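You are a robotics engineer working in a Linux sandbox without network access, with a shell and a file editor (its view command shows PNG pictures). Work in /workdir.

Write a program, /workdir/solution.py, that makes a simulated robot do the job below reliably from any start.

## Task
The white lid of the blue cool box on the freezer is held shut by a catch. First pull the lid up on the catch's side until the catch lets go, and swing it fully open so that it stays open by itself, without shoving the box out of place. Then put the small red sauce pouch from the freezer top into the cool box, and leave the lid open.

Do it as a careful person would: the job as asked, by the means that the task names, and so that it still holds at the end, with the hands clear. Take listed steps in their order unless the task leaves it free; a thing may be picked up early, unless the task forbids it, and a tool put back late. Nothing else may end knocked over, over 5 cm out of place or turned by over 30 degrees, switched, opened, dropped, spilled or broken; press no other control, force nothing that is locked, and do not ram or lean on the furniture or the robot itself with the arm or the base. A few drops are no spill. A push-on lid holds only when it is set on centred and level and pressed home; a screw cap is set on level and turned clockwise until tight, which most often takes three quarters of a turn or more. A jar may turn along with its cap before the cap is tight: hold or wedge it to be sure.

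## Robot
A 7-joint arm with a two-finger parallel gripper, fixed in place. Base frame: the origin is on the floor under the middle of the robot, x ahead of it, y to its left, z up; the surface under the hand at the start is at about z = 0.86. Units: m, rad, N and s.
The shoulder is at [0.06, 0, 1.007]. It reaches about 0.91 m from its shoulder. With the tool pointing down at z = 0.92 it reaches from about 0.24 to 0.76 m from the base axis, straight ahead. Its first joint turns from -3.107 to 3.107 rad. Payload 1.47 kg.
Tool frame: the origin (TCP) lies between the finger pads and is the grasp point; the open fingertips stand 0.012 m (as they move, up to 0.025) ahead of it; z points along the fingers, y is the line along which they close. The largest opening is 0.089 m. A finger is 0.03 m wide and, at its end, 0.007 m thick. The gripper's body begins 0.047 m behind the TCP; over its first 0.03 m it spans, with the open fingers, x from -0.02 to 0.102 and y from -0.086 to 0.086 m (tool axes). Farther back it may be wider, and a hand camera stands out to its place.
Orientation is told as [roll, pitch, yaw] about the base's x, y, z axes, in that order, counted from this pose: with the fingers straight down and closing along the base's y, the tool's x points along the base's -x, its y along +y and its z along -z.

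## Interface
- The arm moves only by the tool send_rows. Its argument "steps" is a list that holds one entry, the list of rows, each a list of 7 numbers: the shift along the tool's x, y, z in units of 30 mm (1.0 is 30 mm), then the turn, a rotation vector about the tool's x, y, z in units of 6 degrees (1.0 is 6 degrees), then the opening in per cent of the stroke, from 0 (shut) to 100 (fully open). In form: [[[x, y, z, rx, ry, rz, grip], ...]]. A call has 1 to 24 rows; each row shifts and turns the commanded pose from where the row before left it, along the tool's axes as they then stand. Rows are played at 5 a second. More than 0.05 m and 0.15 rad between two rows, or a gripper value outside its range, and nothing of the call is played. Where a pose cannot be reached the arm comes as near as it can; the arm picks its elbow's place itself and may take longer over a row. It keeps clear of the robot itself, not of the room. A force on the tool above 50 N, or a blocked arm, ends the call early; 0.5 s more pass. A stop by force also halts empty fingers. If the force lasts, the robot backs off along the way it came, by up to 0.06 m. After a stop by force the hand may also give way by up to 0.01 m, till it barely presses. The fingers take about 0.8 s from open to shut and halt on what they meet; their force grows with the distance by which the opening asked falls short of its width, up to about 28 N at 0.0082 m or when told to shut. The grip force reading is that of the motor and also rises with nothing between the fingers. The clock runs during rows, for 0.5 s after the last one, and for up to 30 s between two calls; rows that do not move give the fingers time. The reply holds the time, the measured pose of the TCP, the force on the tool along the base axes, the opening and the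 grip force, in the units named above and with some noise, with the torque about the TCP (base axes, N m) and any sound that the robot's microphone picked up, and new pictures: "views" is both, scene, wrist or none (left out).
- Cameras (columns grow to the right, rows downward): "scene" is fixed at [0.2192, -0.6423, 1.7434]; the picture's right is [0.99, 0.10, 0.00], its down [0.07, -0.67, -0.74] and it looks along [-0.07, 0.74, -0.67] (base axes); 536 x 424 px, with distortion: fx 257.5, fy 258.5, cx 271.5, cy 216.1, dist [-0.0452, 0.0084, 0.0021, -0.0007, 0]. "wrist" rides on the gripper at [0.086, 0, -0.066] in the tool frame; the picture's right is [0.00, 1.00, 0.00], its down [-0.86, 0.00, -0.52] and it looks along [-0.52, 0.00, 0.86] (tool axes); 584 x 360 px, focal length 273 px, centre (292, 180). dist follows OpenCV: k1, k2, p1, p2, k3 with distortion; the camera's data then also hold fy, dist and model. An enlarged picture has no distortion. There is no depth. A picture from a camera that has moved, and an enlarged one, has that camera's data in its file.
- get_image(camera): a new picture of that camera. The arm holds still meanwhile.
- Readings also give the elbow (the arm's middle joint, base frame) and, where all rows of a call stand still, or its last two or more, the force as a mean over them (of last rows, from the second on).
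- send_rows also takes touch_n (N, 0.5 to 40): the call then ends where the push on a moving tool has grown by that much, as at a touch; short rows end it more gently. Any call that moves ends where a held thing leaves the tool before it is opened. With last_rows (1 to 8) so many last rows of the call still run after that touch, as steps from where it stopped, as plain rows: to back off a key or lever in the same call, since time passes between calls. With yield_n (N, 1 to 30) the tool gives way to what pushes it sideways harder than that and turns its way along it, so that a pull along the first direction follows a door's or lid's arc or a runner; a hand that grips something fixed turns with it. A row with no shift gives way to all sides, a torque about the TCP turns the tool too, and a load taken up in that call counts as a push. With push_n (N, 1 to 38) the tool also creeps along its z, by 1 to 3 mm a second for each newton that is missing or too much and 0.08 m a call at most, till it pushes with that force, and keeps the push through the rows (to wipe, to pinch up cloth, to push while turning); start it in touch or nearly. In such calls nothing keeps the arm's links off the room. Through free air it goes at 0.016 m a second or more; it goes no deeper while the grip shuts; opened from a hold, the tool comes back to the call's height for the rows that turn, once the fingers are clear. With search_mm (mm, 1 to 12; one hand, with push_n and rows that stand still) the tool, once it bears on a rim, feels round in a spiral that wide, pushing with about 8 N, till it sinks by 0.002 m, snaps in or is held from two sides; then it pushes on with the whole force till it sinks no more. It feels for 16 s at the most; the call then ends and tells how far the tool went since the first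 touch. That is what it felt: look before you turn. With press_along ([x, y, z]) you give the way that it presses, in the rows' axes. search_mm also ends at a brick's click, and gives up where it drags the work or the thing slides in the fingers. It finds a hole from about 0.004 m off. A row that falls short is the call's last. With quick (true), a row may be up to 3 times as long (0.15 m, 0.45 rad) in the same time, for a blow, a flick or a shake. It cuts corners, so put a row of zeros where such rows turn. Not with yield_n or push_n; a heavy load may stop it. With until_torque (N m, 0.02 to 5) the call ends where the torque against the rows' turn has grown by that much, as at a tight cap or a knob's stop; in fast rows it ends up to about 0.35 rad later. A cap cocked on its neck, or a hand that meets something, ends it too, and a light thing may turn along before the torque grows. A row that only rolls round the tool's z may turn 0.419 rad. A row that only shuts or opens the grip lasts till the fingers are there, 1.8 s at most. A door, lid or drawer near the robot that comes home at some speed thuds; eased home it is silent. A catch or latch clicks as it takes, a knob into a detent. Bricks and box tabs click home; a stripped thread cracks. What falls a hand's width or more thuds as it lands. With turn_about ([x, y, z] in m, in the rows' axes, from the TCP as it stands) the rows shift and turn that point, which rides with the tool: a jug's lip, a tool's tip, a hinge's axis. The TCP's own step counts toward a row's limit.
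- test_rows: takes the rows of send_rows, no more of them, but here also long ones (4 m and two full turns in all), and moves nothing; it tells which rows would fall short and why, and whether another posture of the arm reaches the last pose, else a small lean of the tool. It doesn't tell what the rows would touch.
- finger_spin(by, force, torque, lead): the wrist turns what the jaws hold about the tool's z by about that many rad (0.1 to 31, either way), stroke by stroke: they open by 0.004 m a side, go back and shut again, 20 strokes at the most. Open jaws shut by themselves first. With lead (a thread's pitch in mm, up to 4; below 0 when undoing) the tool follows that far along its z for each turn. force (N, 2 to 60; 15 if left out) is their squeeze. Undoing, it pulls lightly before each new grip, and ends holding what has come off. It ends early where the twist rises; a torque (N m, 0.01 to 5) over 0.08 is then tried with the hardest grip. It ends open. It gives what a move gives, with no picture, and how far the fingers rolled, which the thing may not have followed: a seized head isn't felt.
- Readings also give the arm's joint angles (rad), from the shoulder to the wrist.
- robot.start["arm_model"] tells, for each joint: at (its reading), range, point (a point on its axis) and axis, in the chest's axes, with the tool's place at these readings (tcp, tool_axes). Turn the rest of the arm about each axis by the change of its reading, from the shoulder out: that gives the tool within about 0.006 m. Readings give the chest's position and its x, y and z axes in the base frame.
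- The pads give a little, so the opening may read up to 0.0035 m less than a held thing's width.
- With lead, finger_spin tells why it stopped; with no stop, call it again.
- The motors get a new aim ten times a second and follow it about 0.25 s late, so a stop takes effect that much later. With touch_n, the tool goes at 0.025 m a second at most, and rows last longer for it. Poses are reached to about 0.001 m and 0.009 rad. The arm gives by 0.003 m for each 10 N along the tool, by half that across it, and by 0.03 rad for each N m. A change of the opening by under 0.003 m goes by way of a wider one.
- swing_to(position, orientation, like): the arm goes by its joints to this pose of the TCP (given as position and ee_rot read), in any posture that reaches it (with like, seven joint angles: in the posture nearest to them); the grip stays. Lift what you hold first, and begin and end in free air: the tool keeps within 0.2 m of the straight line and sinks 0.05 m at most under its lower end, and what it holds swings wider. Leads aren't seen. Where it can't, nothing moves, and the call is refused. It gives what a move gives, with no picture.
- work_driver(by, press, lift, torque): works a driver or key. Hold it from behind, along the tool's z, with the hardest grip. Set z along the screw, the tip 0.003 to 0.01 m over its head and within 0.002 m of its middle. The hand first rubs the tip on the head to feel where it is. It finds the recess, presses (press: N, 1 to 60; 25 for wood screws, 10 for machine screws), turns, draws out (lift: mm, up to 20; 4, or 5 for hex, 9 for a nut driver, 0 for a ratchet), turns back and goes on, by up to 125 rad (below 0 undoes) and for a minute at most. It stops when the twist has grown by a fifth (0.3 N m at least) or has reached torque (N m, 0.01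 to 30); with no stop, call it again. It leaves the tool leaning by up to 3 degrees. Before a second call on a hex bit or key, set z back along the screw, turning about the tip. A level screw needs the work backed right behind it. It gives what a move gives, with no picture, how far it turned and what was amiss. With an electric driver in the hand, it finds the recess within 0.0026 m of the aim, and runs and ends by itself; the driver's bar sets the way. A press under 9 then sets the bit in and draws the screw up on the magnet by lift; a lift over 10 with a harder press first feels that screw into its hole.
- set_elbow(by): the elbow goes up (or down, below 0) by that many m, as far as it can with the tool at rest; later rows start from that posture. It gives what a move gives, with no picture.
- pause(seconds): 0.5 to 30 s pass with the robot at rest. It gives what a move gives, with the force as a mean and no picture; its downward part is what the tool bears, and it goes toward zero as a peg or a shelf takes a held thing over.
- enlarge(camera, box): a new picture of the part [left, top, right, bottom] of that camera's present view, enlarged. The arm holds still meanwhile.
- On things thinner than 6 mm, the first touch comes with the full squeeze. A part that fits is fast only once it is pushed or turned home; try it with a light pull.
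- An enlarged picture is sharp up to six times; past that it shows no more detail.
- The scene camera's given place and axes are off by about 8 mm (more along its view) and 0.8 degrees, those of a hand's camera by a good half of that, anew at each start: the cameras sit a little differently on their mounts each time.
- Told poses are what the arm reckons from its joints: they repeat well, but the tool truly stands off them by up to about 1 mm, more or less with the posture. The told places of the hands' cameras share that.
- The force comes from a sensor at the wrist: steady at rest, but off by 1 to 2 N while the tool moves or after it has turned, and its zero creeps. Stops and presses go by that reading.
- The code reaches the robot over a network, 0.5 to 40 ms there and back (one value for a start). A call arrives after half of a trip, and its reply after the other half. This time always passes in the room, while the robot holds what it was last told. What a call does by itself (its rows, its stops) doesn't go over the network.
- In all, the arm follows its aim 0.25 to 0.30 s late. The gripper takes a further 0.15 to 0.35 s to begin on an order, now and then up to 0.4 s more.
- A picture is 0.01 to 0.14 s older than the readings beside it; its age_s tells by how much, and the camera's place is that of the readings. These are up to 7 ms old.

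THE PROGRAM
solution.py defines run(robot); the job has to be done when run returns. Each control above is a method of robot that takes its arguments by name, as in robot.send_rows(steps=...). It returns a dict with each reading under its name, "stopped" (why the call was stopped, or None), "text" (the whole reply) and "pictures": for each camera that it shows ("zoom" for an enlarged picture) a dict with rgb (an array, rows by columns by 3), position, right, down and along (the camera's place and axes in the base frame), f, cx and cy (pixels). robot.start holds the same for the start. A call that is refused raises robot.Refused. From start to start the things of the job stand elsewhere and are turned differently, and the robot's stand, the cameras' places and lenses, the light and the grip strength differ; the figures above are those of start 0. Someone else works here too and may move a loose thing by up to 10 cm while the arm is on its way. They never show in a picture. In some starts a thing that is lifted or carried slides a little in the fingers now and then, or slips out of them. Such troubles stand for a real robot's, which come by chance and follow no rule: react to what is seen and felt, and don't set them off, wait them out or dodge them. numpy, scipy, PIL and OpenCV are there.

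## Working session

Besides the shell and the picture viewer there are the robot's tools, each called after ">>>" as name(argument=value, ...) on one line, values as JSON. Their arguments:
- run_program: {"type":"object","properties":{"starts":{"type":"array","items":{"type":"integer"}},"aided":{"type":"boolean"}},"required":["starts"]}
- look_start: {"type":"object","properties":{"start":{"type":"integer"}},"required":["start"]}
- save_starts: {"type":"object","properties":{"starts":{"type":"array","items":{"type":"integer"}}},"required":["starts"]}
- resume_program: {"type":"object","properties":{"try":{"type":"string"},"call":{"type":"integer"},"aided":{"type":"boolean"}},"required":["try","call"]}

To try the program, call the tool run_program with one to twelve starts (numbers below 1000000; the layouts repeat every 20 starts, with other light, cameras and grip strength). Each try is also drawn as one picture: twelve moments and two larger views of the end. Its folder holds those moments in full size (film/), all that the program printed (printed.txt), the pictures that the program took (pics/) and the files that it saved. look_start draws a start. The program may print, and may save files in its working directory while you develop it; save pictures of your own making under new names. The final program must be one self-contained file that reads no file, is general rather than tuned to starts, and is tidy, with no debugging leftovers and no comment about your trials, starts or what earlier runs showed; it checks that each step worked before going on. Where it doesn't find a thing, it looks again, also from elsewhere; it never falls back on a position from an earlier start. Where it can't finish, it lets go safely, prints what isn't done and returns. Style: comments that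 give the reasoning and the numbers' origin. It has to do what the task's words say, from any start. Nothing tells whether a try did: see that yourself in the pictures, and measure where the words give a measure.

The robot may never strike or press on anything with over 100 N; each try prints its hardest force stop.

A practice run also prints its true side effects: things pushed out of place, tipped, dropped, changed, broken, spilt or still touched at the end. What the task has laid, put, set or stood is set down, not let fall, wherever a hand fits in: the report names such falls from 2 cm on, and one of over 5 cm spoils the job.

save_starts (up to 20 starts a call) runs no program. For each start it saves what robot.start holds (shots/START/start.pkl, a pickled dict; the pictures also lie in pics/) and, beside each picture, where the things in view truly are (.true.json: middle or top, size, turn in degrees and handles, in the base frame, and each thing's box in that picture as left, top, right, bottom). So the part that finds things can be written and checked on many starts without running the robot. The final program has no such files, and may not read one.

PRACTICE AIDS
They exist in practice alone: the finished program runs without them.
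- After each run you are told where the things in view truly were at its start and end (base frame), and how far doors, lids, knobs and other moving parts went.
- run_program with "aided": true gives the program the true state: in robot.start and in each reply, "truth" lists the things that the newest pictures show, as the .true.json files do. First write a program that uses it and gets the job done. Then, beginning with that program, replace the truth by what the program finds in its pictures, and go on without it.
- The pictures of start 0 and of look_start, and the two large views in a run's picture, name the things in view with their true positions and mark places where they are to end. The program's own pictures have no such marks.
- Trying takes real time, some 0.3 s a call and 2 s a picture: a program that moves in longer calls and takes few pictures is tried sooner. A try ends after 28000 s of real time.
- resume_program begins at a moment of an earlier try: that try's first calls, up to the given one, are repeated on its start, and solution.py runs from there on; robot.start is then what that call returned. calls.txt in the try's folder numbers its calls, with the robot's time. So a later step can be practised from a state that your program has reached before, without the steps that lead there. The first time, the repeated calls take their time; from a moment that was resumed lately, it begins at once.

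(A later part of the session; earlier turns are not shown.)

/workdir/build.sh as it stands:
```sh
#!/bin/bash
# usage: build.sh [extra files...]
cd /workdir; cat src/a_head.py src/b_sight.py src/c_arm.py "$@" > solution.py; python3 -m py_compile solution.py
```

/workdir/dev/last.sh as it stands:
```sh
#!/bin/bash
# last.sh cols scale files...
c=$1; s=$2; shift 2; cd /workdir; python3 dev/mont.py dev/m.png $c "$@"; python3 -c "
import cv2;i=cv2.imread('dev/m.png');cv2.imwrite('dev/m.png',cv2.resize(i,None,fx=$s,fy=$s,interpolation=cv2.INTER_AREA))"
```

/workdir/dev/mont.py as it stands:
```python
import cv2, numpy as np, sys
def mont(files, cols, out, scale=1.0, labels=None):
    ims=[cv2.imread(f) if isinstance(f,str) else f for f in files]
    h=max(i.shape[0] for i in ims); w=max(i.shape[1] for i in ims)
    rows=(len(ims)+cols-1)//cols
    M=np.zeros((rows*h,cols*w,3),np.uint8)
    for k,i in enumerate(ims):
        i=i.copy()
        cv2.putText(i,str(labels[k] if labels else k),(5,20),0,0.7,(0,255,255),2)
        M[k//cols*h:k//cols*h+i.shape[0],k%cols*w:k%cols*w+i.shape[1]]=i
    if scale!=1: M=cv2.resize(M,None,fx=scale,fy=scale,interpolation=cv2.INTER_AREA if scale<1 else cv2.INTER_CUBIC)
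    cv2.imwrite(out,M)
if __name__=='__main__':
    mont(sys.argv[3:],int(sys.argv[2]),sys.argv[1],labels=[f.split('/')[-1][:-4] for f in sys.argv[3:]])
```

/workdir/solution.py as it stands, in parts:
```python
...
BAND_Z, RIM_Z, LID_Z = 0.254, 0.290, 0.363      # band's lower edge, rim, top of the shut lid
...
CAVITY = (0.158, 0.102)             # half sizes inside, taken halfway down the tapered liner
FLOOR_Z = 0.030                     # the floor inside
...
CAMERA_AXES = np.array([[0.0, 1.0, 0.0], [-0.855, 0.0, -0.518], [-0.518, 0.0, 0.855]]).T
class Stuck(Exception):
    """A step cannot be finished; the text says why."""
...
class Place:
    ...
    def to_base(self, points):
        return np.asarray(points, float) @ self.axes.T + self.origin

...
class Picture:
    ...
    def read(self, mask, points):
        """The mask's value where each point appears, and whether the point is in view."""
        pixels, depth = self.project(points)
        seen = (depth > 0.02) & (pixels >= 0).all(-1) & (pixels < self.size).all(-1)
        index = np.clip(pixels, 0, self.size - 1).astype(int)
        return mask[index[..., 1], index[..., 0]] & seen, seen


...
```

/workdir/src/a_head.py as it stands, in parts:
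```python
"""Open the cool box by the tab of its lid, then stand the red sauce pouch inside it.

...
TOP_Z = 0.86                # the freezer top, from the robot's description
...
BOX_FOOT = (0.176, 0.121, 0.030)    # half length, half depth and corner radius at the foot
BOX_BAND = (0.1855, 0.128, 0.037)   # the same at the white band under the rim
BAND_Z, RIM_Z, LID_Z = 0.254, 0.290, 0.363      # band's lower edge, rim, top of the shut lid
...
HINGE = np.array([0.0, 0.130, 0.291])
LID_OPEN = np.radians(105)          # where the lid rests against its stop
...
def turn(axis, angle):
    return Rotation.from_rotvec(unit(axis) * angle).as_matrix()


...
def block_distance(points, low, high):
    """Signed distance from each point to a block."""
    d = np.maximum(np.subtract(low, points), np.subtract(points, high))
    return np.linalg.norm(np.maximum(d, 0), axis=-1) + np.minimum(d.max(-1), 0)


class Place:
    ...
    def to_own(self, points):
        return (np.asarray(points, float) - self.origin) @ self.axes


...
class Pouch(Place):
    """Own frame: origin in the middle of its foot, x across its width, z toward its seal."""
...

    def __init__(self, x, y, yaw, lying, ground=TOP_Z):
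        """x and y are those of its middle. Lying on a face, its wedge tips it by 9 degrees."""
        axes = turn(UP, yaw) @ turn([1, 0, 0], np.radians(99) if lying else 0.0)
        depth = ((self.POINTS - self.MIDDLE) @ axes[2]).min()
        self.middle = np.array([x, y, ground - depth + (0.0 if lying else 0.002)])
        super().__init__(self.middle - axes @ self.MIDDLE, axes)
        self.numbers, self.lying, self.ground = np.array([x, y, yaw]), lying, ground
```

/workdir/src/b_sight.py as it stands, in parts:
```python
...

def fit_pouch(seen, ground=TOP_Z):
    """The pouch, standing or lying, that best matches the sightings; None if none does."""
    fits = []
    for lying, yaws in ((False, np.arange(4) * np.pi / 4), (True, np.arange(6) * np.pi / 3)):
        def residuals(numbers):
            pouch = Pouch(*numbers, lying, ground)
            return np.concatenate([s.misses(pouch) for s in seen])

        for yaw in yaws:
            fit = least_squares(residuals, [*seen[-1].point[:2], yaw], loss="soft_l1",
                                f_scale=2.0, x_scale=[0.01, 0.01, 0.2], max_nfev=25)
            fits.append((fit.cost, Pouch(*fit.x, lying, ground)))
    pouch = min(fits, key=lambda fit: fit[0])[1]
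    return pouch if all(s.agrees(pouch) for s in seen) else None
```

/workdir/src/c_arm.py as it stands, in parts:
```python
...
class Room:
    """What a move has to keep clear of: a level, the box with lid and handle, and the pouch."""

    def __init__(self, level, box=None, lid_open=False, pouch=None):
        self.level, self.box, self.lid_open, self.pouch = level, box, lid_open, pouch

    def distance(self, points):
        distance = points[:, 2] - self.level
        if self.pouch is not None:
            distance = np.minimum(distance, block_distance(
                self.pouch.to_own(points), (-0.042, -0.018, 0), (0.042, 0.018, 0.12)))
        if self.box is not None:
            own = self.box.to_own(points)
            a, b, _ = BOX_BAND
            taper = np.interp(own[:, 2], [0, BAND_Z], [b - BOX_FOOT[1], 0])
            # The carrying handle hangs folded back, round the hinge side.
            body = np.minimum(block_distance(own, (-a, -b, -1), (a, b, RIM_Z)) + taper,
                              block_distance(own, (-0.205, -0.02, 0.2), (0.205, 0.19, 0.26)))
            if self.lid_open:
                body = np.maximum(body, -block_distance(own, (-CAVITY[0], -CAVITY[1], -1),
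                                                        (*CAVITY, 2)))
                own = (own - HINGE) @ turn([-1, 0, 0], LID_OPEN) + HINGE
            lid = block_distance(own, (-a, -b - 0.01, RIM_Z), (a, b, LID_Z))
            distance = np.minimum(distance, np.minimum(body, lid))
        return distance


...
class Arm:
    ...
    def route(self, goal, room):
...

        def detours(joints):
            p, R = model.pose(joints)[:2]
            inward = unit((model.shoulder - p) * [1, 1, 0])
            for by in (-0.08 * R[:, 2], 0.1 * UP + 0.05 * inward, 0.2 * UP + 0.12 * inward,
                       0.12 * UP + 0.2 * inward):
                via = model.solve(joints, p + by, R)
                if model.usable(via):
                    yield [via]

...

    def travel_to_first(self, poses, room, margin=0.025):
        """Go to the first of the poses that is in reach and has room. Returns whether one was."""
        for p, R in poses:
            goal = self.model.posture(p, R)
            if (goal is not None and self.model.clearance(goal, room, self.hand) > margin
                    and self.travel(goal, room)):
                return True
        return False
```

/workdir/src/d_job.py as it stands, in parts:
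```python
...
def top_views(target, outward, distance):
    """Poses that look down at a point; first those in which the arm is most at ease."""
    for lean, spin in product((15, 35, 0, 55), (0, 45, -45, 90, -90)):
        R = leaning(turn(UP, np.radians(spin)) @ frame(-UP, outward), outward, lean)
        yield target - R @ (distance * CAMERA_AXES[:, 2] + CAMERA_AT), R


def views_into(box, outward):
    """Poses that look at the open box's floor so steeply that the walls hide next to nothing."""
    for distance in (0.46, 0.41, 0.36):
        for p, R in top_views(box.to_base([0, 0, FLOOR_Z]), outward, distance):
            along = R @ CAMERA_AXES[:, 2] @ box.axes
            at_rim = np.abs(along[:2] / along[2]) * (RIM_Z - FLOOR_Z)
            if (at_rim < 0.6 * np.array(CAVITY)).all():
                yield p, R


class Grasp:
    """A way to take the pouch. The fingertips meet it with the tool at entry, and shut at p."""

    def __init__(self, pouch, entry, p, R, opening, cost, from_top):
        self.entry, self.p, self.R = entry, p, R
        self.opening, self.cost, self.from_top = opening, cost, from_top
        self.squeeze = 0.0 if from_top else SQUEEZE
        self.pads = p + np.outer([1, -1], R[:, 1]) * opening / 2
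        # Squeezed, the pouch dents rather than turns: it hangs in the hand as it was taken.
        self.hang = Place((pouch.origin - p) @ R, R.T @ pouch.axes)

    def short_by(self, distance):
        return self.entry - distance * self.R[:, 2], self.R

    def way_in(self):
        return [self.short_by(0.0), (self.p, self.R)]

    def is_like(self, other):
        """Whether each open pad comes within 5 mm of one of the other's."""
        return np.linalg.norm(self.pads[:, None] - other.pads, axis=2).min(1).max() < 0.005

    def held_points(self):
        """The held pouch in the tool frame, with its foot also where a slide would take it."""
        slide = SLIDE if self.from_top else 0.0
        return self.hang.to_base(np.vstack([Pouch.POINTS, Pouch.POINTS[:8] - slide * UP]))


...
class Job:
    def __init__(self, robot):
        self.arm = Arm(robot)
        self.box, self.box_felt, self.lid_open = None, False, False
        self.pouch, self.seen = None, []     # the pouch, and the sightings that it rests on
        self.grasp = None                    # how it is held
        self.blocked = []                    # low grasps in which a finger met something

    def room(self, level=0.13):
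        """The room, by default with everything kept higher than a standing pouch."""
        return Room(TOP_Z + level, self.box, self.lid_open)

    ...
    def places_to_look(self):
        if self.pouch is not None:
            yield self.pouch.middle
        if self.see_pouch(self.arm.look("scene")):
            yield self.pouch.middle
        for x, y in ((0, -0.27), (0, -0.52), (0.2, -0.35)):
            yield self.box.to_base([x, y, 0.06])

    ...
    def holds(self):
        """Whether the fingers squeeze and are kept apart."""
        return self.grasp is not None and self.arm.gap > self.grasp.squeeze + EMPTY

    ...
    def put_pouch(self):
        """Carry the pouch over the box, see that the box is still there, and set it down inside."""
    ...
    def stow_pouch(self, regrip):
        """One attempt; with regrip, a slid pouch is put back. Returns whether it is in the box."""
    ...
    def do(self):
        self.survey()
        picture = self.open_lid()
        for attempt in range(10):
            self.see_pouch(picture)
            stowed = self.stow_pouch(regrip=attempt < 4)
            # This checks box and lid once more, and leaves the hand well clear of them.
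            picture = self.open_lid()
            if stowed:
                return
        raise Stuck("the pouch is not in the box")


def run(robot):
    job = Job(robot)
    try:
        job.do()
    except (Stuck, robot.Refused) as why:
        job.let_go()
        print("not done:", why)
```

```bash
cd /workdir && python3 - <<'E'
s=open('src/d_job.py').read()
def rep(a,b):
    global s
    assert s.count(a)==1,(s.count(a),a)
    s=s.replace(a,b)
a=s.index('def views_into(box, outward):')
b=s.index('class Grasp:')
s=s[:a]+'''def views_into(box, outward):
    """Poses that show the open box's floor past its walls, the steepest first."""
    def off_centre(view):
        """Where the line of sight passes the rim: 0 in the middle of the mouth, 1 at a wall."""
        along = view[1] @ CAMERA_AXES[:, 2] @ box.axes
        return (np.abs(along[:2] / along[2]) * (RIM_Z - FLOOR_Z) / CAVITY).max()

    for distance in (0.46, 0.41):
        views = top_views(box.to_base([0, 0, FLOOR_Z]), outward, distance)
        yield from sorted((view for view in views if off_centre(view) < 0.6), key=off_centre)


'''+s[b:]
rep('''        self.blocked = []                    # low grasps in which a finger met something
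''','''        self.blocked = []                    # low grasps in which a finger met something
        self.stowed = False                  # whether it has been seen in the box
''')
rep('''            stowed = self.stow_pouch(regrip=attempt < 4)
''','''            self.stowed = self.stow_pouch(regrip=attempt < 4)
''')
rep('''            if stowed:
                return
        raise Stuck("the pouch is not in the box")
''','''            if self.stowed:
                return
        raise Stuck("the pouch could not be taken and carried")
''')
rep('''        print("not done:", why)''','''        steps = {"opening the lid": job.lid_open, "putting the pouch in the box": job.stowed,
                 "the last check of the lid": False}
        print(f"Not done: {', '.join(step for step in steps if not steps[step])} ({why})")''')
open('src/d_job.py','w').write(s)
E
./build.sh src/d_job.py; awk 'length>100{print FILENAME": "FNR": "length}' solution.py; python3 -m pyflakes solution.py 2>&1 | head; timeout 500 python3 dev/t17.py 40; sed -n '/ways to handle the pouch/,$p' solution.py
```

```text
python3.13: No module named pyflakes
front>in ok 40
front>top ok 80
hover>front ok 80
hover>in ok 80
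in>front ok 120
lifted>front ok 80
lifted>in ok 80
n in 3 14
n in 4 25
n in 5 1
pre>front ok 80
top>in ok 80
# ---------------------------------------------------------------- ways to handle the pouch

GRIP_Z = 0.083      # the grasp point over the pouch's foot; its seal clears the palm by 10 mm
SLIDE = 0.068       # how far it can slide down in the fingers and still be held
RELEASE = 0.075     # wide enough that the pouch cannot jam slantwise between the fingers
SQUEEZE = 0.025     # the opening asked across its width; any less folds it round a finger
OVERSHOOT = 0.012   # how far past the reckoned level the hand may sink in feeling for the ground
EMPTY = 0.0005      # shut on nothing the opening reads 0; on the pouch 5 mm, on its seal 1.2 mm


def leaning(R, outward, degrees):
    """The axes tipped so that fingers that pointed down point that much outward."""
    return turn(np.cross(outward, UP), np.radians(degrees)) @ R


def top_views(target, outward, distance):
    """Poses that look down at a point; first those in which the arm is most at ease."""
    for lean, spin in product((15, 35, 0, 55), (0, 45, -45, 90, -90)):
        R = leaning(turn(UP, np.radians(spin)) @ frame(-UP, outward), outward, lean)
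        yield target - R @ (distance * CAMERA_AXES[:, 2] + CAMERA_AT), R


def views_into(box, outward):
    """Poses that show the open box's floor past its walls, the steepest first."""
    def off_centre(view):
        """Where the line of sight passes the rim: 0 in the middle of the mouth, 1 at a wall."""
        along = view[1] @ CAMERA_AXES[:, 2] @ box.axes
        return (np.abs(along[:2] / along[2]) * (RIM_Z - FLOOR_Z) / CAVITY).max()

    for distance in (0.46, 0.41):
        views = top_views(box.to_base([0, 0, FLOOR_Z]), outward, distance)
        yield from sorted((view for view in views if off_centre(view) < 0.6), key=off_centre)


class Grasp:
    """A way to take the pouch. The fingertips meet it with the tool at entry, and shut at p."""

    def __init__(self, pouch, entry, p, R, opening, cost, from_top):
        self.entry, self.p, self.R = entry, p, R
        self.opening, self.cost, self.from_top = opening, cost, from_top
        self.squeeze = 0.0 if from_top else SQUEEZE
        self.pads = p + np.outer([1, -1], R[:, 1]) * opening / 2
        # Squeezed, the pouch dents rather than turns: it hangs in the hand as it was taken.
        self.hang = Place((pouch.origin - p) @ R, R.T @ pouch.axes)

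    def short_by(self, distance):
        return self.entry - distance * self.R[:, 2], self.R

    def way_in(self):
        return [self.short_by(0.0), (self.p, self.R)]

    def is_like(self, other):
        """Whether each open pad comes within 5 mm of one of the other's."""
        return np.linalg.norm(self.pads[:, None] - other.pads, axis=2).min(1).max() < 0.005

    def held_points(self):
        """The held pouch in the tool frame, with its foot also where a slide would take it."""
        slide = SLIDE if self.from_top else 0.0
        return self.hang.to_base(np.vstack([Pouch.POINTS, Pouch.POINTS[:8] - slide * UP]))


def top_grasps(pouch):
    """From above, across its thickness; tipped, less open or off centre near the box."""
    for side, along, across, (opening, aside) in product(
            (1, -1), (0, 15, -15, 30, -30), (0, 8, -8, 16, -16, 24, -24, 32, -32),
            ((0.05, 0.0), (0.05, 0.006), (0.04, 0.003))):
        R = (pouch.axes @ turn([1, 0, 0], np.radians(across))
             @ turn([0, 1, 0], np.radians(along)) @ frame(-UP, [side, 0, 0]))
        entry = pouch.to_base([0, 0, POUCH_RINGS[-1][0]]) - TIP * R[:, 2]
        p = pouch.to_base([0, -np.sign(across) * aside, GRIP_Z])
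        cost = abs(along) / 12 + abs(across) / 8 + aside / 0.004 + (0.05 - opening) / 0.005
        yield Grasp(pouch, entry, p, R, opening, cost, from_top=True)


def side_grasps(pouch):
    """Across its width near the foot (63 mm), for a pouch that lies or stands against the box.

    The slant counts from the seal's side; at 99 degrees the hand is upright over a lying pouch.
    A little more than that is best, since the pouch then hangs lowest under the fingers.
    """
    seams = pouch.to_base([0, 0, 0.04])
    tips = np.vstack([hand_points(gap)[len(HAND_BODY):] for gap in (STROKE, SQUEEZE)])
    for face, side, slant, roll in product((1, -1), (1, -1), (120, 99, 73, 64, 55, 45),
                                           (0, 20, -20)):
        R = (pouch.axes @ turn(UP, np.radians(roll)) @ turn([face, 0, 0], np.radians(slant))
             @ frame(-UP, [0, side, 0]))
        if R[2, 2] > -0.3:
            continue
        # The lowest corner of the fingertips, open or squeezing, stays 4 mm over the ground.
        too_low = pouch.ground + 0.004 - seams[2] - (tips @ R[2]).min()
        p = seams + R[:, 2] * max(too_low, 0) / R[2, 2]
        for opening in (STROKE, RELEASE):
            cost = abs(slant - 115) / 20 + abs(roll) / 5 + (STROKE - opening) / 0.007
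            yield Grasp(pouch, p - 0.035 * R[:, 2], p, R, opening, cost, from_top=False)


# ---------------------------------------------------------------- the job

class Job:
    def __init__(self, robot):
        self.arm = Arm(robot)
        self.box, self.box_felt, self.lid_open = None, False, False
        self.pouch, self.seen = None, []     # the pouch, and the sightings that it rests on
        self.grasp = None                    # how it is held
        self.blocked = []                    # low grasps in which a finger met something
        self.stowed = False                  # whether it has been seen in the box

    def room(self, level=0.13):
        """The room, by default with everything kept higher than a standing pouch."""
        return Room(TOP_Z + level, self.box, self.lid_open)

    def outward(self, point):
        return unit((point - self.arm.model.shoulder) * [1, 1, 0])

    # ------------------------------------------------------------ the box

    def survey(self):
        """Find the box from a lookout 0.12 m higher than its lid, turning until it is certain."""
        arm, lookout = self.arm, np.array([0.27, 0.0, TOP_Z + LID_Z + 0.12])
        near = [Picture(arm.robot.start["pictures"]["wrist"])]
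        arm.shift(max(lookout[2] - 0.01 - arm.p[2], 0) * UP)
        for azimuths in ([0], [20, 40], [20, 0, -20, -40]):
            turns = [turn(UP, azimuth) for azimuth in np.radians(azimuths)]
            arm.glide([(T @ lookout, T @ TOOL_DOWN) for T in turns], speed=0.2)
            near.append(arm.look())
            scene = arm.look("scene")
            self.see_pouch(scene)
            box, certain = locate_box(scene, near)
            if certain:
                break
        if box is None:
            raise Stuck("no blue box is in sight")
        self.box = face_robot(box, arm.model.shoulder)

    def study_box(self):
        """From in front of the catch, check the box's place and see whether the lid is up."""
        arm = self.arm
        arm.fingers(STROKE)
        for _ in range(3):
            if not arm.travel_to_first(front_views(self.box), self.room()):
                raise Stuck("the arm cannot get in front of the box")
            picture = arm.look()
            lid_open = rim_shows(picture, self.box)
            box, share = fit_box([picture], self.box, lid_open)
            if share < 0.55 or not box_is_there(picture, box):
                box, share = locate_box(arm.look("scene"), [picture], lid_open)[0], 0.0
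                if box is None:
                    break
            box = face_robot(box, arm.model.shoulder)
            moved = box.distance_from(self.box)
            # A picture is good to about 12 mm; within that, a place found by touch is better.
            if moved > 0.015 or not self.box_felt:
                self.box, self.box_felt = box, False
            if share > 0 and moved < 0.02:
                self.lid_open = lid_open
                return picture
        raise Stuck("the box's place could not be measured")

    def touch_box(self):
        """Bring the shut fingertips against the band under the tab. Returns whether they are."""
        arm, box = self.arm, self.box
        R = poking_axes(box)

        def short_of_band(distance):
            # Halfway up the band, the upper finger is 10 mm under the tab.
            return box.to_base([0.0, -BOX_BAND[1] - distance - TIP, 0.275]), R

        arm.fingers(0.0)
        if not arm.travel_to_first(map(short_of_band, (0.12, 0.08)), self.room()):
            raise Stuck("the arm cannot reach the lid's catch")
        if not box_is_there(arm.look(), box):
            return False
        # The empty box slides at 4 N, so the last 20 mm are crept.
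        early = arm.glide([short_of_band(0.02)], touch_n=3.0)
        touched = early or arm.glide([short_of_band(-0.02)], speed=0.0075, touch_n=1.5)
        error = box.to_own(arm.p + TIP * R[:, 2])[1] + BOX_BAND[1]
        if not touched or abs(error) > 0.016:
            arm.glide([short_of_band(0.12)])
            return False
        self.box, self.box_felt = Box(*box.to_base([0, error, 0])[:2], box.numbers[2]), True
        return True

    def lift_lid(self):
        """Push the tab up until the catch lets go, then on past the lid's balance point."""
        arm, box = self.arm, self.box
        arm.shift(-0.002 * arm.R[:, 2])
        free = arm.force()
        # The catch lets go below 4 N. Far more than that is no catch, and is not forced.
        stopped = arm.glide(list(lifting_way(box, (0, 2, 4))), touch_n=20.0)
        # Off its seat, the lid bears on the fingers with 2.3 N.
        if not stopped and (free - arm.force())[2] > 1.0:
            # The lid balances at 75 degrees; at 90 the tips are still well short of its stop.
            arm.glide(list(lifting_way(box, range(5, 95, 5))), speed=0.05)
            self.lid_open = True
        arm.shift(-0.10 * box.axes[:, 1])

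    def open_lid(self):
        """Returns the picture that shows the box open."""
        picture = self.study_box()
        for _ in range(4):
            if self.lid_open:
                break
            if self.touch_box():
                self.lift_lid()
            picture = self.study_box()
        if not self.lid_open:
            raise Stuck("the lid did not stay open")
        return picture

    # ------------------------------------------------------------ finding the pouch

    def see_pouch(self, picture, afresh=True):
        """Take in a picture. Returns whether the pouch is in it and agrees with earlier ones."""
        earlier = [] if afresh else self.seen
        found = sightings(picture)
        for seen in [earlier + [s] for s in found] + [[s] for s in found if earlier]:
            pouch = fit_pouch(seen)
            if pouch is not None:
                self.pouch, self.seen = pouch, seen
                return len(seen) > len(earlier)
        return False

    def places_to_look(self):
        if self.pouch is not None:
            yield self.pouch.middle
        if self.see_pouch(self.arm.look("scene")):
            yield self.pouch.middle
        for x, y in ((0, -0.27), (0, -0.52), (0.2, -0.35)):
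            yield self.box.to_base([x, y, 0.06])

    def find_pouch(self):
        """Measure it from above, where last seen or else all over. Returns whether it is found."""
        arm = self.arm
        arm.fingers(STROKE)
        for target in self.places_to_look():
            for _ in range(2):
                views = top_views(target, self.outward(target), 0.38)
                if not (arm.travel_to_first(views, self.room(0.16))
                        and self.see_pouch(arm.look())):
                    break
                if np.linalg.norm(self.pouch.middle - target) < 0.1:
                    return True
                target = self.pouch.middle
        return False

    # ------------------------------------------------------------ taking the pouch

    def grasps(self, like, within=np.pi):
        """The grasps with room that are turned no more than given from these axes, best first."""
        model, room = self.arm.model, self.room(0.0)

        def angle(grasp):
            return np.linalg.norm(rotvec(like.T @ grasp.R))

        def best_first(grasps):
            grasps = [grasp for grasp in grasps
                      if angle(grasp) <= within and not any(map(grasp.is_like, self.blocked))]
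            return sorted(grasps, key=lambda grasp: grasp.cost + 0.5 * angle(grasp))

        from_top = [] if self.pouch.lying else best_first(top_grasps(self.pouch))
        from_side = best_first(side_grasps(self.pouch))
        for margin, grasp in [*product((0.008, 0.003), from_top), *product((0.003,), from_side)]:
            hand = hand_points(grasp.opening)
            if room.distance(hand @ grasp.R.T + grasp.p).min() < margin:
                continue
            posture = model.posture(*grasp.short_by(0.07))
            # The last joint keeps 0.6 rad in hand for the turns that follow.
            if (posture is not None and abs(posture[6]) < 2.4
                    and model.play(posture, grasp.way_in(), room, hand) > margin):
                yield grasp

    def holds(self):
        """Whether the fingers squeeze and are kept apart."""
        return self.grasp is not None and self.arm.gap > self.grasp.squeeze + EMPTY

    def take_pouch(self):
        """Close in on the pouch, looking again on the way. Returns whether it is held."""
        arm = self.arm
        for grasp in islice(self.grasps(arm.R), 10):
            if arm.travel(arm.model.posture(*grasp.short_by(0.07)), self.room()):
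                break
        else:
            raise Stuck("the pouch is where the hand cannot take it")
        arm.fingers(grasp.opening)
        for last in (False, True):
            still_there = self.see_pouch(arm.look(), afresh=False)
            better = next(self.grasps(grasp.R, 0.6), None) if still_there else None
            if better is None:
                break
            grasp, arm.opening = better, better.opening
            way = grasp.way_in() if last else [grasp.short_by(0.012)]
            # The hand turns into line first: turning would upset the reading of a touch.
            if not arm.glide([(arm.p, grasp.R)]):
                arm.glide(way, touch_n=2.5)
            if not arm.is_at(*way[-1], 0.008):
                if not grasp.from_top:      # that low, the freezer's handle can be in the way
                    self.blocked.append(grasp)
                break
            if last:
                self.grasp = grasp
                arm.fingers(grasp.squeeze)
                if self.holds():
                    return True
                self.grasp = None
                arm.fingers(grasp.opening)
        arm.glide([grasp.short_by(0.012), grasp.short_by(0.07)])
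        return False

    # ------------------------------------------------------------ carrying it

    def carry(self, way):
        """Move the held pouch through the poses. Returns whether it got there in the hand."""
        arm = self.arm
        stopped = arm.glide(way, speed=0.15)
        if not self.holds():        # it has slipped out, and is looked for under the hand first
            self.grasp, self.pouch = None, Pouch(*arm.p[:2], 0.0, lying=True)
        return self.holds() and not stopped

    def lift_pouch(self):
        """Raise the pouch a little, and away from the box. Returns whether it is held well."""
        arm, grasp, firm = self.arm, self.grasp, self.arm.gap
        x, y, _ = self.box.to_own(grasp.entry)
        lifted = self.box.to_base([x, min(y, -0.26), 0.18]), grasp.R
        if not self.carry([grasp.short_by(0.0), lifted]):
            arm.glide([lifted])
        # The pouch is a wedge: if the opening has halved, it has slid down to its seal.
        return arm.gap > 0.5 * firm

    def set_down(self, lowest):
        """Lower the held pouch until it stands, let go, and draw the fingers off it."""
        arm = self.arm
        end, hanging = (np.append(arm.p[:2], lowest), arm.R), arm.force()
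        # The ground takes over the pouch's 1.7 N before anything is pressed. In motion the
        # sensor errs by as much, so a touch counts only if the weight is still gone at rest.
        for _ in range(5):
            if not arm.glide([end], speed=0.025, touch_n=2.0):
                break
            if (arm.force() - hanging)[2] > 1.0:
                break
        standing, self.grasp = (arm.p, arm.R), None
        for opening in (RELEASE, STROKE):
            arm.fingers(opening)
            free = arm.force()
            arm.shift(-0.04 * arm.R[:, 2], speed=0.06)
            now = arm.force()
            if (free - now)[2] < 1.0 and (now - hanging)[2] > 0.5:
                break
            arm.glide([standing], speed=0.04)       # its weight has come along with the hand

    def places_to_rest(self):
        """Places for the held pouch well in front of the box, each with the tool's pose there."""
        hang, places = self.grasp.hang, []
        for y, yaw in product((-0.33, -0.42), np.radians(range(0, 360, 20))):
            # Gripped across its width, it is dented too much to stand again.
            pouch = Pouch(*self.box.to_base([-0.03, y, 0])[:2], yaw, not self.grasp.from_top)
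            R = pouch.axes @ hang.axes.T
            places.append((pouch, pouch.origin - R @ hang.origin, R))
        return sorted(places, key=lambda place: np.linalg.norm(rotvec(self.arm.R.T @ place[2])))

    def rest_pouch(self):
        """Put the held pouch back on the freezer, where it is easier to take afresh."""
        arm, model, room = self.arm, self.arm.model, self.room(0.0)
        hand = hand_points(STROKE)
        laden = np.vstack([hand, self.grasp.held_points()])
        for pouch, p, R in self.places_to_rest():
            low = p + (SLIDE + 0.02) * UP
            way = [(np.append(p[:2], max(arm.p[2], low[2])), R), (low, R)]
            away = [(p, R), (p - 0.10 * R[:, 2], R)]
            if (room.distance(hand @ R.T + p).min() > 0.003
                    and model.play(arm.joints, way, room, laden) > 0.008
                    and model.play(arm.joints, way + away, room, hand) > 0.003):
                if self.carry(way):
                    self.pouch = pouch
                    self.set_down(p[2] - OVERSHOOT)
                    arm.glide(away[1:])
                break
        self.let_go()

    def let_go(self):
        """Set down what is still held, right under the hand."""
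        if self.holds():
            self.pouch = Pouch(*self.arm.p[:2], 0.0, lying=True)
            self.set_down(TOP_Z + 0.02)
            self.arm.shift(-0.06 * self.arm.R[:, 2])

    # ------------------------------------------------------------ putting it in

    def plan_carry(self):
        """Ways over the rim and down into the box, and the level at which they end; or None."""
        arm, model, box, grasp = self.arm, self.arm.model, self.box, self.grasp
        hand = np.vstack([hand_points(RELEASE), grasp.held_points()])
        room, high = self.room(-1.0), RIM_Z + GRIP_Z + SLIDE + 0.02
        if grasp.from_top:
            # A tilted hand brings the forearm down on the rim, so half of its tilt is taken out:
            # the soft pouch has given way by a third, and it rights itself from 20 degrees.
            eased, depths = frame(grasp.R[:, 2] - UP, grasp.R[:, 0]), [FLOOR_Z + GRIP_Z]
        else:
            # It would touch with the TCP at 0.06 to 0.08; the upright hand goes as deep as it can.
            eased, depths = frame(-UP, grasp.R[:, 0]), [0.085, 0.095, 0.105]
        heading = np.arctan2(*(eased[:, 0] @ box.axes)[1::-1])
        plans = []
        for yaw in np.radians(np.arange(0, 360, 15)):
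            twist = (yaw - heading + np.pi) % (2 * np.pi) - np.pi
            upright = turn(UP, twist) @ eased
            footprint = (hand @ upright.T @ box.axes)[:, :2]
            x, y = -(footprint.min(0) + footprint.max(0)) / 2
            spare = (CAVITY - np.ptp(footprint, axis=0) / 2).min()
            # A centimetre more of room, up to three, is worth a turn of 0.8 rad.
            plans.append((abs(twist) - 80 * min(spare, 0.03), x, y, upright))
        plans.sort(key=lambda plan: plan[0])
        for depth, (_, x, y, upright) in product(depths, plans):
            # High over the box, the arm reaches only with the fingers pointing outward.
            for lean in (0, 12, 24, 36):
                R = leaning(upright, self.outward(box.origin), lean)
                over = [(box.to_base([-0.03, -0.28, high]), R), (box.to_base([x, y, high]), R)]
                down = [(box.to_base([x, y, RIM_Z]), upright),
                        (box.to_base([x, y, FLOOR_Z + GRIP_Z + SLIDE + 0.01]), upright)]
                floor = box.to_base([x, y, depth]), upright
                if (model.posture(*over[-1]) is not None
                        and model.play(arm.joints, [*over, *down, floor], room, hand) > 0.014):
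                    return over, down, TOP_Z + depth
        return None

    def put_pouch(self):
        """Carry the pouch over the box, see that the box is still there, and set it down inside."""
        arm = self.arm
        for _ in range(3):
            plan = self.plan_carry()
            if plan is None:
                return
            over, down, level = plan
            if not self.carry(over):
                return
            picture = arm.look()
            box = fit_rim(picture, self.box)
            if box is not None and box.distance_from(self.box) > 0.02:
                self.box, self.box_felt = box, False
                continue
            if box is not None or rim_shows(picture, self.box):
                if self.carry(down):
                    self.set_down(level - OVERSHOOT)
                arm.glide([down[0], over[-1]] if self.box.contains(arm.p) else over[-1:])
            return

    def pouch_in_box(self):
        """Look down into the box for the pouch's red, if need be a second time from elsewhere."""
        arm, box = self.arm, self.box
        views = views_into(box, self.outward(box.origin))
        for _ in range(2):
            if arm.travel_to_first(views, self.room()) and any(
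                    box.contains(s.point) for s in sightings(arm.look(), TOP_Z + FLOOR_Z)):
                return True
        return False

    def stow_pouch(self, regrip):
        """One attempt; with regrip, a slid pouch is put back. Returns whether it is in the box."""
        if not self.find_pouch() or self.box.contains(self.pouch.middle):
            if self.pouch_in_box():
                return True
            raise Stuck("the pouch was not found")
        if not self.take_pouch():
            return False
        firm = self.lift_pouch()
        if self.holds() and (firm or not regrip):
            self.put_pouch()
        if self.holds():
            self.rest_pouch()
            return False
        return self.pouch_in_box()

    def do(self):
        self.survey()
        picture = self.open_lid()
        for attempt in range(10):
            self.see_pouch(picture)
            self.stowed = self.stow_pouch(regrip=attempt < 4)
            # This checks box and lid once more, and leaves the hand well clear of them.
            picture = self.open_lid()
            if self.stowed:
                return
        raise Stuck("the pouch could not be taken and carried")


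def run(robot):
    job = Job(robot)
    try:
        job.do()
    except (Stuck, robot.Refused) as why:
        job.let_go()
        steps = {"opening the lid": job.lid_open, "putting the pouch in the box": job.stowed,
                 "the last check of the lid": False}
        print(f"Not done: {', '.join(step for step in steps if not steps[step])} ({why})")
```

```bash
cd /workdir && python3 - <<'E'
def edit(f,pairs):
    s=open(f).read()
    for a,b in pairs:
        assert s.count(a)==1,(f,s.count(a),a)
        s=s.replace(a,b)
    open(f,'w').write(s)
edit('src/c_arm.py',[
('''    """What a move has to keep clear of: a level, the box with lid and handle, and the pouch."""

    def __init__(self, level, box=None, lid_open=False, pouch=None):
        self.level, self.box, self.lid_open, self.pouch = level, box, lid_open, pouch

    def distance(self, points):
        distance = points[:, 2] - self.level
        if self.pouch is not None:
            distance = np.minimum(distance, block_distance(
                self.pouch.to_own(points), (-0.042, -0.018, 0), (0.042, 0.018, 0.12)))
        if self.box is not None:
            own = self.box.to_own(points)
            a, b, _ = BOX_BAND
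            taper = np.interp(own[:, 2], [0, BAND_Z], [b - BOX_FOOT[1], 0])
            # The carrying handle hangs folded back, round the hinge side.
            body = np.minimum(block_distance(own, (-a, -b, -1), (a, b, RIM_Z)) + taper,
                              block_distance(own, (-0.205, -0.02, 0.2), (0.205, 0.19, 0.26)))
            if self.lid_open:
                body = np.maximum(body, -block_distance(own, (-CAVITY[0], -CAVITY[1], -1),
                                                        (*CAVITY, 2)))
                own = (own - HINGE) @ turn([-1, 0, 0], LID_OPEN) + HINGE
            lid = block_distance(own, (-a, -b - 0.01, RIM_Z), (a, b, LID_Z))
            distance = np.minimum(distance, np.minimum(body, lid))
        return distance
''','''    """What a move has to keep clear of: a level, and the box with its lid and handle."""

    def __init__(self, level, box, lid_open):
        self.level, self.box, self.lid_open = level, box, lid_open

    def distance(self, points):
        own = self.box.to_own(points)
        a, b, _ = BOX_BAND
        taper = np.interp(own[:, 2], [0, BAND_Z], [b - BOX_FOOT[1], 0])
        # The carrying handle hangs folded back, round the hinge side.
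        body = np.minimum(block_distance(own, (-a, -b, -1), (a, b, RIM_Z)) + taper,
                          block_distance(own, (-0.205, -0.02, 0.2), (0.205, 0.19, 0.26)))
        if self.lid_open:
            inside = block_distance(own, (-CAVITY[0], -CAVITY[1], -1), (*CAVITY, 2))
            body = np.maximum(body, -inside)
            own = (own - HINGE) @ turn([-1, 0, 0], LID_OPEN) + HINGE
        lid = block_distance(own, (-a, -b - 0.01, RIM_Z), (a, b, LID_Z))
        return np.minimum(points[:, 2] - self.level, np.minimum(body, lid))
'''),
('''    def travel_to_first(self, poses, room, margin=0.025):
        """Go to the first of the poses that is in reach and has room. Returns whether one was."""''',
'''    def travel_to_first(self, poses, room):
        """Go to the first pose that is in reach with 25 mm of room. Returns whether one was."""'''),
('self.hand) > margin\n','self.hand) > 0.025\n'),
('''        def detours(joints):
''','''        def detours(joints):
            """Postures a little way off: drawn back, or raised and drawn in toward the base."""
'''),
])
edit('src/a_head.py',[
('def __init__(self, x, y, yaw, lying, ground=TOP_Z):','def __init__(self, x, y, yaw, lying):'),
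('[x, y, ground - depth','[x, y, TOP_Z - depth'),
('self.numbers, self.lying, self.ground = np.array([x, y, yaw]), lying, ground','self.numbers, self.lying = np.array([x, y, yaw]), lying'),
('then stand the red sauce pouch inside it.','then put the red sauce pouch inside it.'),
])
edit('src/b_sight.py',[
('def fit_pouch(seen, ground=TOP_Z):','def fit_pouch(seen):'),
('pouch = Pouch(*numbers, lying, ground)','pouch = Pouch(*numbers, lying)'),
('Pouch(*fit.x, lying, ground)','Pouch(*fit.x, lying)'),
])
edit('src/d_job.py',[
('too_low = pouch.ground + 0.004','too_low = TOP_Z + 0.004'),
('stays 4 mm over the ground.','stays 4 mm over the freezer.'),
('''        if self.holds() and (firm or not regrip):
            self.put_pouch()
''','''        if not self.holds():
            return False
        if firm or not regrip:
            self.put_pouch()
'''),
('''    def places_to_look(self):
''','''    def places_to_look(self):
        """Where it was last seen, where the scene camera sees it, then in front of the box."""
'''),
('''    def do(self):
''','''    def do(self):
        """A slip costs an attempt. After four, a pouch that has only slid is carried as it is."""
'''),
])
E
./build.sh src/d_job.py; awk 'length>100{print FILENAME": "FNR": "length}' solution.py
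python3 - <<'E'
import ast,re,collections
src=open('/workdir/solution.py').read(); t=ast.parse(src)
names=collections.Counter(re.findall(r'[A-Za-z_]\w*',src))
for n in ast.walk(t):
    if isinstance(n,(ast.FunctionDef,ast.ClassDef)) and names[n.name]<2: print('unused def',n.name)
    if isinstance(n,ast.FunctionDef):
        used={x.id for x in ast.walk(n) if isinstance(x,ast.Name) and isinstance(x.ctx,ast.Load)}
        for a in n.args.args:
            if a.arg not in used and a.arg!='self': print('unused arg',n.name,a.arg)
        for x in ast.walk(n):
            if isinstance(x,ast.Name) and isinstance(x.ctx,ast.Store) and x.id not in used and x.id!='_': print('unused local',n.name,x.id)
loads={x.attr for x in ast.walk(t) if isinstance(x,ast.Attribute) and isinstance(x.ctx,ast.Load)}
print('attrs',{x.attr for x in ast.walk(t) if isinstance(x,ast.Attribute) and isinstance(x.ctx,ast.Store)}-loads)
print('consts',[x.id for n in t.body if isinstance(n,ast.Assign) for x in ast.walk(n.targets[0]) if isinstance(x,ast.Name) and names[x.id]<2])
E
timeout 500 python3 dev/t13.py 0 80 near | tail
```

```text
unused def run
attrs set()
consts []
Counter({'0.113 ok': 72, 'NOGRASP': 3, '0.105 ok': 2, '0.095 ok': 1}) max cpu 3.6
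NOGRASP 1 -0.01 -0.16 51 0.003 0.47 0.2
NOGRASP 13 -0.14 -0.16 119 0.001 0.34 0.2
NOGRASP 4 -0.11 -0.15 146 0.009 0.43 0.2
```

>>> run_program(starts=[100,101,102,103,104,105,106,107,108,109])

```text
start 100: the program ran to its end; ended at 314 s after 249 calls; force stops 0; side effects: none; picture: runs/022_start100/film.png
truly, at the start (base frame, m): cool box lid middle [0.506, 0.277, 1.187], turned to -0.0 degrees (shut 0.0, open 105.0); small chilli sauce pouch middle [0.522, 0.095, 0.92], turned -163.0 degrees; cool box middle [0.508, 0.278, 1.005], turned 0.0 degrees
truly, at the end (base frame, m): cool box lid middle [0.505, 0.475, 1.268], turned to 105.0 degrees (shut 0.0, open 105.0); small chilli sauce pouch middle [0.522, 0.095, 0.92], turned -163.0 degrees; cool box middle [0.508, 0.277, 1.005], turned 0.0 degrees
truly, parts that move: cool box lid turns from 0 (shut) to 105 (open) degrees: -0 at the start, -0 to 105 on the way, 105 at the end; cool box handle turns from -96 (shut) to 96 (open) degrees: -96 at the start, -96 to -96 on the way, -96 at the end; left freezer lid turns from 0 (shut) to 56 (open) degrees: -0 at the start, -0 to -0 on the way, -0 at the end; left chest thermostat dial turns from 0 (shut) to 180 (open) degrees: 90 at the start, 90 to 90 on the way, 90 at the end
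Not done: putting the pouch in the box, the last check of the lid (the pouch could not be taken and carried)

start 101: the program ran to its end; ended at 139 s after 85 calls; force stops 0; side effects: none; picture: runs/022_start101/film.png
truly, at the start (base frame, m): cool box lid middle [0.518, -0.127, 1.187], turned to -0.0 degrees (shut 0.0, open 105.0); small chilli sauce pouch middle [0.239, -0.514, 0.92], turned -45.0 degrees; cool box middle [0.52, -0.127, 1.005], turned -45.0 degrees; cool box handle middle [0.613, -0.029, 1.085], turned to -96.0 degrees (shut -96.0, open 96.0)
truly, at the end (base frame, m): cool box lid middle [0.658, 0.014, 1.268], turned to 105.0 degrees (shut 0.0, open 105.0); small chilli sauce pouch middle [0.495, -0.106, 0.947]; cool box middle [0.519, -0.128, 1.005], turned -45.0 degrees
truly, parts that move: cool box lid turns from 0 (shut) to 105 (open) degrees: -0 at the start, -0 to 105 on the way, 105 at the end; cool box handle turns from -96 (shut) to 96 (open) degrees: -96 at the start, -96 to -96 on the way, -96 at the end; left carton flap turns from 0 (shut) to 190 (open) degrees: 234.1 at the start, 234.1 to 234.1 on the way, 234.1 at the end; left freezer lid turns from 0 (shut) to 56 (open) degrees: -0 at the start, -0 to -0 on the way, -0 at the end

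start 102: the program ran to its end; ended at 122 s after 78 calls; force stops 0; side effects: none; picture: runs/022_start102/film.png
truly, at the start (base frame, m): cool box lid middle [0.518, -0.127, 1.187], turned to -0.0 degrees (shut 0.0, open 105.0); small chilli sauce pouch middle [0.3, -0.424, 0.92], turned 171.0 degrees; cool box middle [0.52, -0.127, 1.005], turned -45.0 degrees; cool box handle middle [0.613, -0.029, 1.085], turned to -96.0 degrees (shut -96.0, open 96.0)
truly, at the end (base frame, m): cool box lid middle [0.658, 0.014, 1.268], turned to 105.0 degrees (shut 0.0, open 105.0); small chilli sauce pouch middle [0.505, -0.101, 0.947]; cool box middle [0.519, -0.128, 1.005], turned -45.0 degrees
truly, parts that move: cool box lid turns from 0 (shut) to 105 (open) degrees: -0 at the start, -0 to 105 on the way, 105 at the end; cool box handle turns from -96 (shut) to 96 (open) degrees: -96 at the start, -96 to -96 on the way, -96 at the end; left carton flap turns from 0 (shut) to 190 (open) degrees: 234.1 at the start, 234.1 to 234.1 on the way, 234.1 at the end; left freezer lid turns from 0 (shut) to 56 (open) degrees: -0 at the start, -0 to -0 on the way, -0 at the end

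start 103: the program ran to its end; ended at 291 s after 215 calls; force stops 0; side effects: none; picture: runs/022_start103/film.png
truly, at the start (base frame, m): cool box lid middle [0.456, 0.277, 1.187], turned to -0.0 degrees (shut 0.0, open 105.0); small chilli sauce pouch middle [0.477, -0.276, 0.92], turned -83.0 degrees; cool box middle [0.458, 0.278, 1.005], turned 0.0 degrees; cool box handle middle [0.454, 0.413, 1.085], turned to -96.0 degrees (shut -96.0, open 96.0)
truly, at the end (base frame, m): cool box lid middle [0.455, 0.475, 1.268], turned to 105.0 degrees (shut 0.0, open 105.0); small chilli sauce pouch middle [0.438, 0.286, 0.947]; cool box middle [0.458, 0.277, 1.005], turned 0.0 degrees
truly, parts that move: cool box lid turns from 0 (shut) to 105 (open) degrees: -0 at the start, -0 to 105 on the way, 105 at the end; cool box handle turns from -96 (shut) to 96 (open) degrees: -96 at the start, -96 to -96 on the way, -96 at the end; left carton flap turns from 0 (shut) to 190 (open) degrees: 234.1 at the start, 234.1 to 234.1 on the way, 234.1 at the end; front carton flap turns from 0 (shut) to 190 (open) degrees: 255.9 at the start, 255.9 to 255.9 on the way, 255.9 at the end

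start 104: the program ran to its end; ended at 126 s after 81 calls; force stops 0; side effects: none; picture: runs/022_start104/film.png
truly, at the start (base frame, m): cool box lid middle [0.589, -0.127, 1.187], turned to -0.0 degrees (shut 0.0, open 105.0); small chilli sauce pouch middle [0.338, -0.432, 0.92], turned 49.0 degrees; cool box middle [0.59, -0.127, 1.005], turned -45.0 degrees; cool box handle middle [0.684, -0.029, 1.085], turned to -96.0 degrees (shut -96.0, open 96.0)
truly, at the end (base frame, m): cool box lid middle [0.729, 0.014, 1.268], turned to 105.0 degrees (shut 0.0, open 105.0); small chilli sauce pouch middle [0.598, -0.109, 0.947]; cool box middle [0.59, -0.128, 1.005], turned -45.0 degrees
truly, parts that move: cool box lid turns from 0 (shut) to 105 (open) degrees: -0 at the start, -0 to 105 on the way, 105 at the end; cool box handle turns from -96 (shut) to 96 (open) degrees: -96 at the start, -96 to -96 on the way, -96 at the end; left carton flap turns from 0 (shut) to 190 (open) degrees: 234.1 at the start, 234.1 to 234.1 on the way, 234.1 at the end; left freezer lid turns from 0 (shut) to 56 (open) degrees: -0 at the start, -0 to -0 on the way, -0 at the end

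start 105: the program ran to its end; ended at 122 s after 77 calls; force stops 0; side effects: none; picture: runs/022_start105/film.png
truly, at the start (base frame, m): cool box lid middle [0.456, 0.427, 1.187], turned to -0.0 degrees (shut 0.0, open 105.0); small chilli sauce pouch middle [0.511, 0.252, 0.92], turned 4.0 degrees; cool box middle [0.458, 0.428, 1.005], turned 0.0 degrees
truly, at the end (base frame, m): cool box lid middle [0.455, 0.625, 1.268], turned to 105.0 degrees (shut 0.0, open 105.0); cool box middle [0.458, 0.427, 1.005], turned 0.0 degrees
truly, parts that move: cool box lid turns from 0 (shut) to 105 (open) degrees: -0 at the start, -0 to 105 on the way, 105 at the end; cool box handle turns from -96 (shut) to 96 (open) degrees: -96 at the start, -96 to -96 on the way, -96 at the end; left freezer lid turns from 0 (shut) to 56 (open) degrees: -0 at the start, -0 to -0 on the way, -0 at the end; left chest thermostat dial turns from 0 (shut) to 180 (open) degrees: 90 at the start, 90 to 90 on the way, 90 at the end

start 106: the program ran to its end; ended at 142 s after 88 calls; force stops 0; side effects: none; picture: runs/022_start106/film.png
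truly, at the start (base frame, m): cool box lid middle [0.553, -0.162, 1.187], turned to -0.0 degrees (shut 0.0, open 105.0); small chilli sauce pouch middle [0.128, -0.397, 0.92], turned 24.0 degrees; cool box middle [0.555, -0.163, 1.005], turned -45.0 degrees; cool box handle middle [0.649, -0.064, 1.085], turned to -96.0 degrees (shut -96.0, open 96.0)
truly, at the end (base frame, m): cool box lid middle [0.693, -0.021, 1.268], turned to 105.0 degrees (shut 0.0, open 105.0); small chilli sauce pouch middle [0.57, -0.152, 0.947]; cool box middle [0.555, -0.163, 1.005], turned -45.0 degrees
truly, parts that move: cool box lid turns from 0 (shut) to 105 (open) degrees: -0 at the start, -0 to 105 on the way, 105 at the end; cool box handle turns from -96 (shut) to 96 (open) degrees: -96 at the start, -96 to -96 on the way, -96 at the end; left chest thermostat dial turns from 0 (shut) to 180 (open) degrees: 90 at the start, 90 to 90 on the way, 90 at the end

start 107: the program ran to its end; ended at 143 s after 87 calls; force stops 0; side effects: none; picture: runs/022_start107/film.png
truly, at the start (base frame, m): cool box lid middle [0.553, -0.162, 1.187], turned to -0.0 degrees (shut 0.0, open 105.0); small chilli sauce pouch middle [0.402, -0.353, 0.92], turned 101.0 degrees; cool box middle [0.555, -0.163, 1.005], turned -45.0 degrees; cool box handle middle [0.649, -0.064, 1.085], turned to -96.0 degrees (shut -96.0, open 96.0)
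truly, at the end (base frame, m): cool box lid middle [0.693, -0.021, 1.268], turned to 105.0 degrees (shut 0.0, open 105.0); small chilli sauce pouch middle [0.539, -0.146, 0.947]; cool box middle [0.555, -0.163, 1.005], turned -45.0 degrees
truly, parts that move: cool box lid turns from 0 (shut) to 105 (open) degrees: -0 at the start, -0 to 105 on the way, 105 at the end; cool box handle turns from -96 (shut) to 96 (open) degrees: -96 at the start, -96 to -96 on the way, -96 at the end; left freezer lid turns from 0 (shut) to 56 (open) degrees: -0 at the start, -0 to -0 on the way, -0 at the end

start 108: the program ran to its end; ended at 123 s after 76 calls; force stops 0; side effects: none; picture: runs/022_start108/film.png
truly, at the start (base frame, m): cool box lid middle [0.456, 0.227, 1.187], turned to -0.0 degrees (shut 0.0, open 105.0); small chilli sauce pouch middle [0.485, -0.157, 0.92], turned 33.0 degrees; cool box middle [0.458, 0.228, 1.005], turned 0.0 degrees; cool box handle middle [0.454, 0.363, 1.085], turned to -96.0 degrees (shut -96.0, open 96.0)
truly, at the end (base frame, m): cool box lid middle [0.455, 0.425, 1.268], turned to 105.0 degrees (shut 0.0, open 105.0); small chilli sauce pouch middle [0.439, 0.217, 0.947]; cool box middle [0.458, 0.227, 1.005], turned 0.0 degrees
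truly, parts that move: cool box lid turns from 0 (shut) to 105 (open) degrees: -0 at the start, -0 to 105 on the way, 105 at the end; cool box handle turns from -96 (shut) to 96 (open) degrees: -96 at the start, -96 to -96 on the way, -96 at the end; left carton flap turns from 0 (shut) to 190 (open) degrees: 234.1 at the start, 234.1 to 234.1 on the way, 234.1 at the end; left freezer lid turns from 0 (shut) to 56 (open) degrees: -0 at the start, -0 to -0 on the way, -0 at the end

start 109: the program ran to its end; ended at 117 s after 75 calls; force stops 0; side effects: none; picture: runs/022_start109/film.png
truly, at the start (base frame, m): cool box lid middle [0.506, 0.277, 1.187], turned to -0.0 degrees (shut 0.0, open 105.0); small chilli sauce pouch middle [0.575, -0.002, 0.92], turned 67.0 degrees; cool box middle [0.508, 0.278, 1.005], turned 0.0 degrees
truly, at the end (base frame, m): cool box lid middle [0.505, 0.475, 1.268], turned to 105.0 degrees (shut 0.0, open 105.0); cool box middle [0.508, 0.277, 1.005], turned 0.0 degrees
truly, parts that move: cool box lid turns from 0 (shut) to 105 (open) degrees: -0 at the start, -0 to 105 on the way, 105 at the end; cool box handle turns from -96 (shut) to 96 (open) degrees: -96 at the start, -96 to -96 on the way, -96 at the end; left freezer lid turns from 0 (shut) to 56 (open) degrees: -0 at the start, -0 to -0 on the way, -0 at the end; left chest thermostat dial turns from 0 (shut) to 180 (open) degrees: 90 at the start, 90 to 90 on the way, 90 at the end
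```

```bash
cd /workdir && for s in 100 103; do ls runs/022_start$s/pics | grep png | tr '\n' ' ' | sed 's/_wrist.png//g; s/.png//g'; echo; done; dev/last.sh 3 0.8 $(ls runs/022_start100/pics/*wrist.png | sed -n 5,13p)
```

```text
000_scene 000 004 005_scene 014 020 042 049 055 060 068 075 081 086 094 101 107 111 118 125 131 135 142 149 154 159 167 173 179 183 190 197 202 206 214 221 226 230 238 245 250 254 262 268 274 278 285 
000_scene 000 004 005_scene 014 020 042 049 055 060 070 077 083 088 097 104 110 115 124 131 137 141 150 157 163 167 176 183 188 193 201 208 213 218 226 242 250 
```

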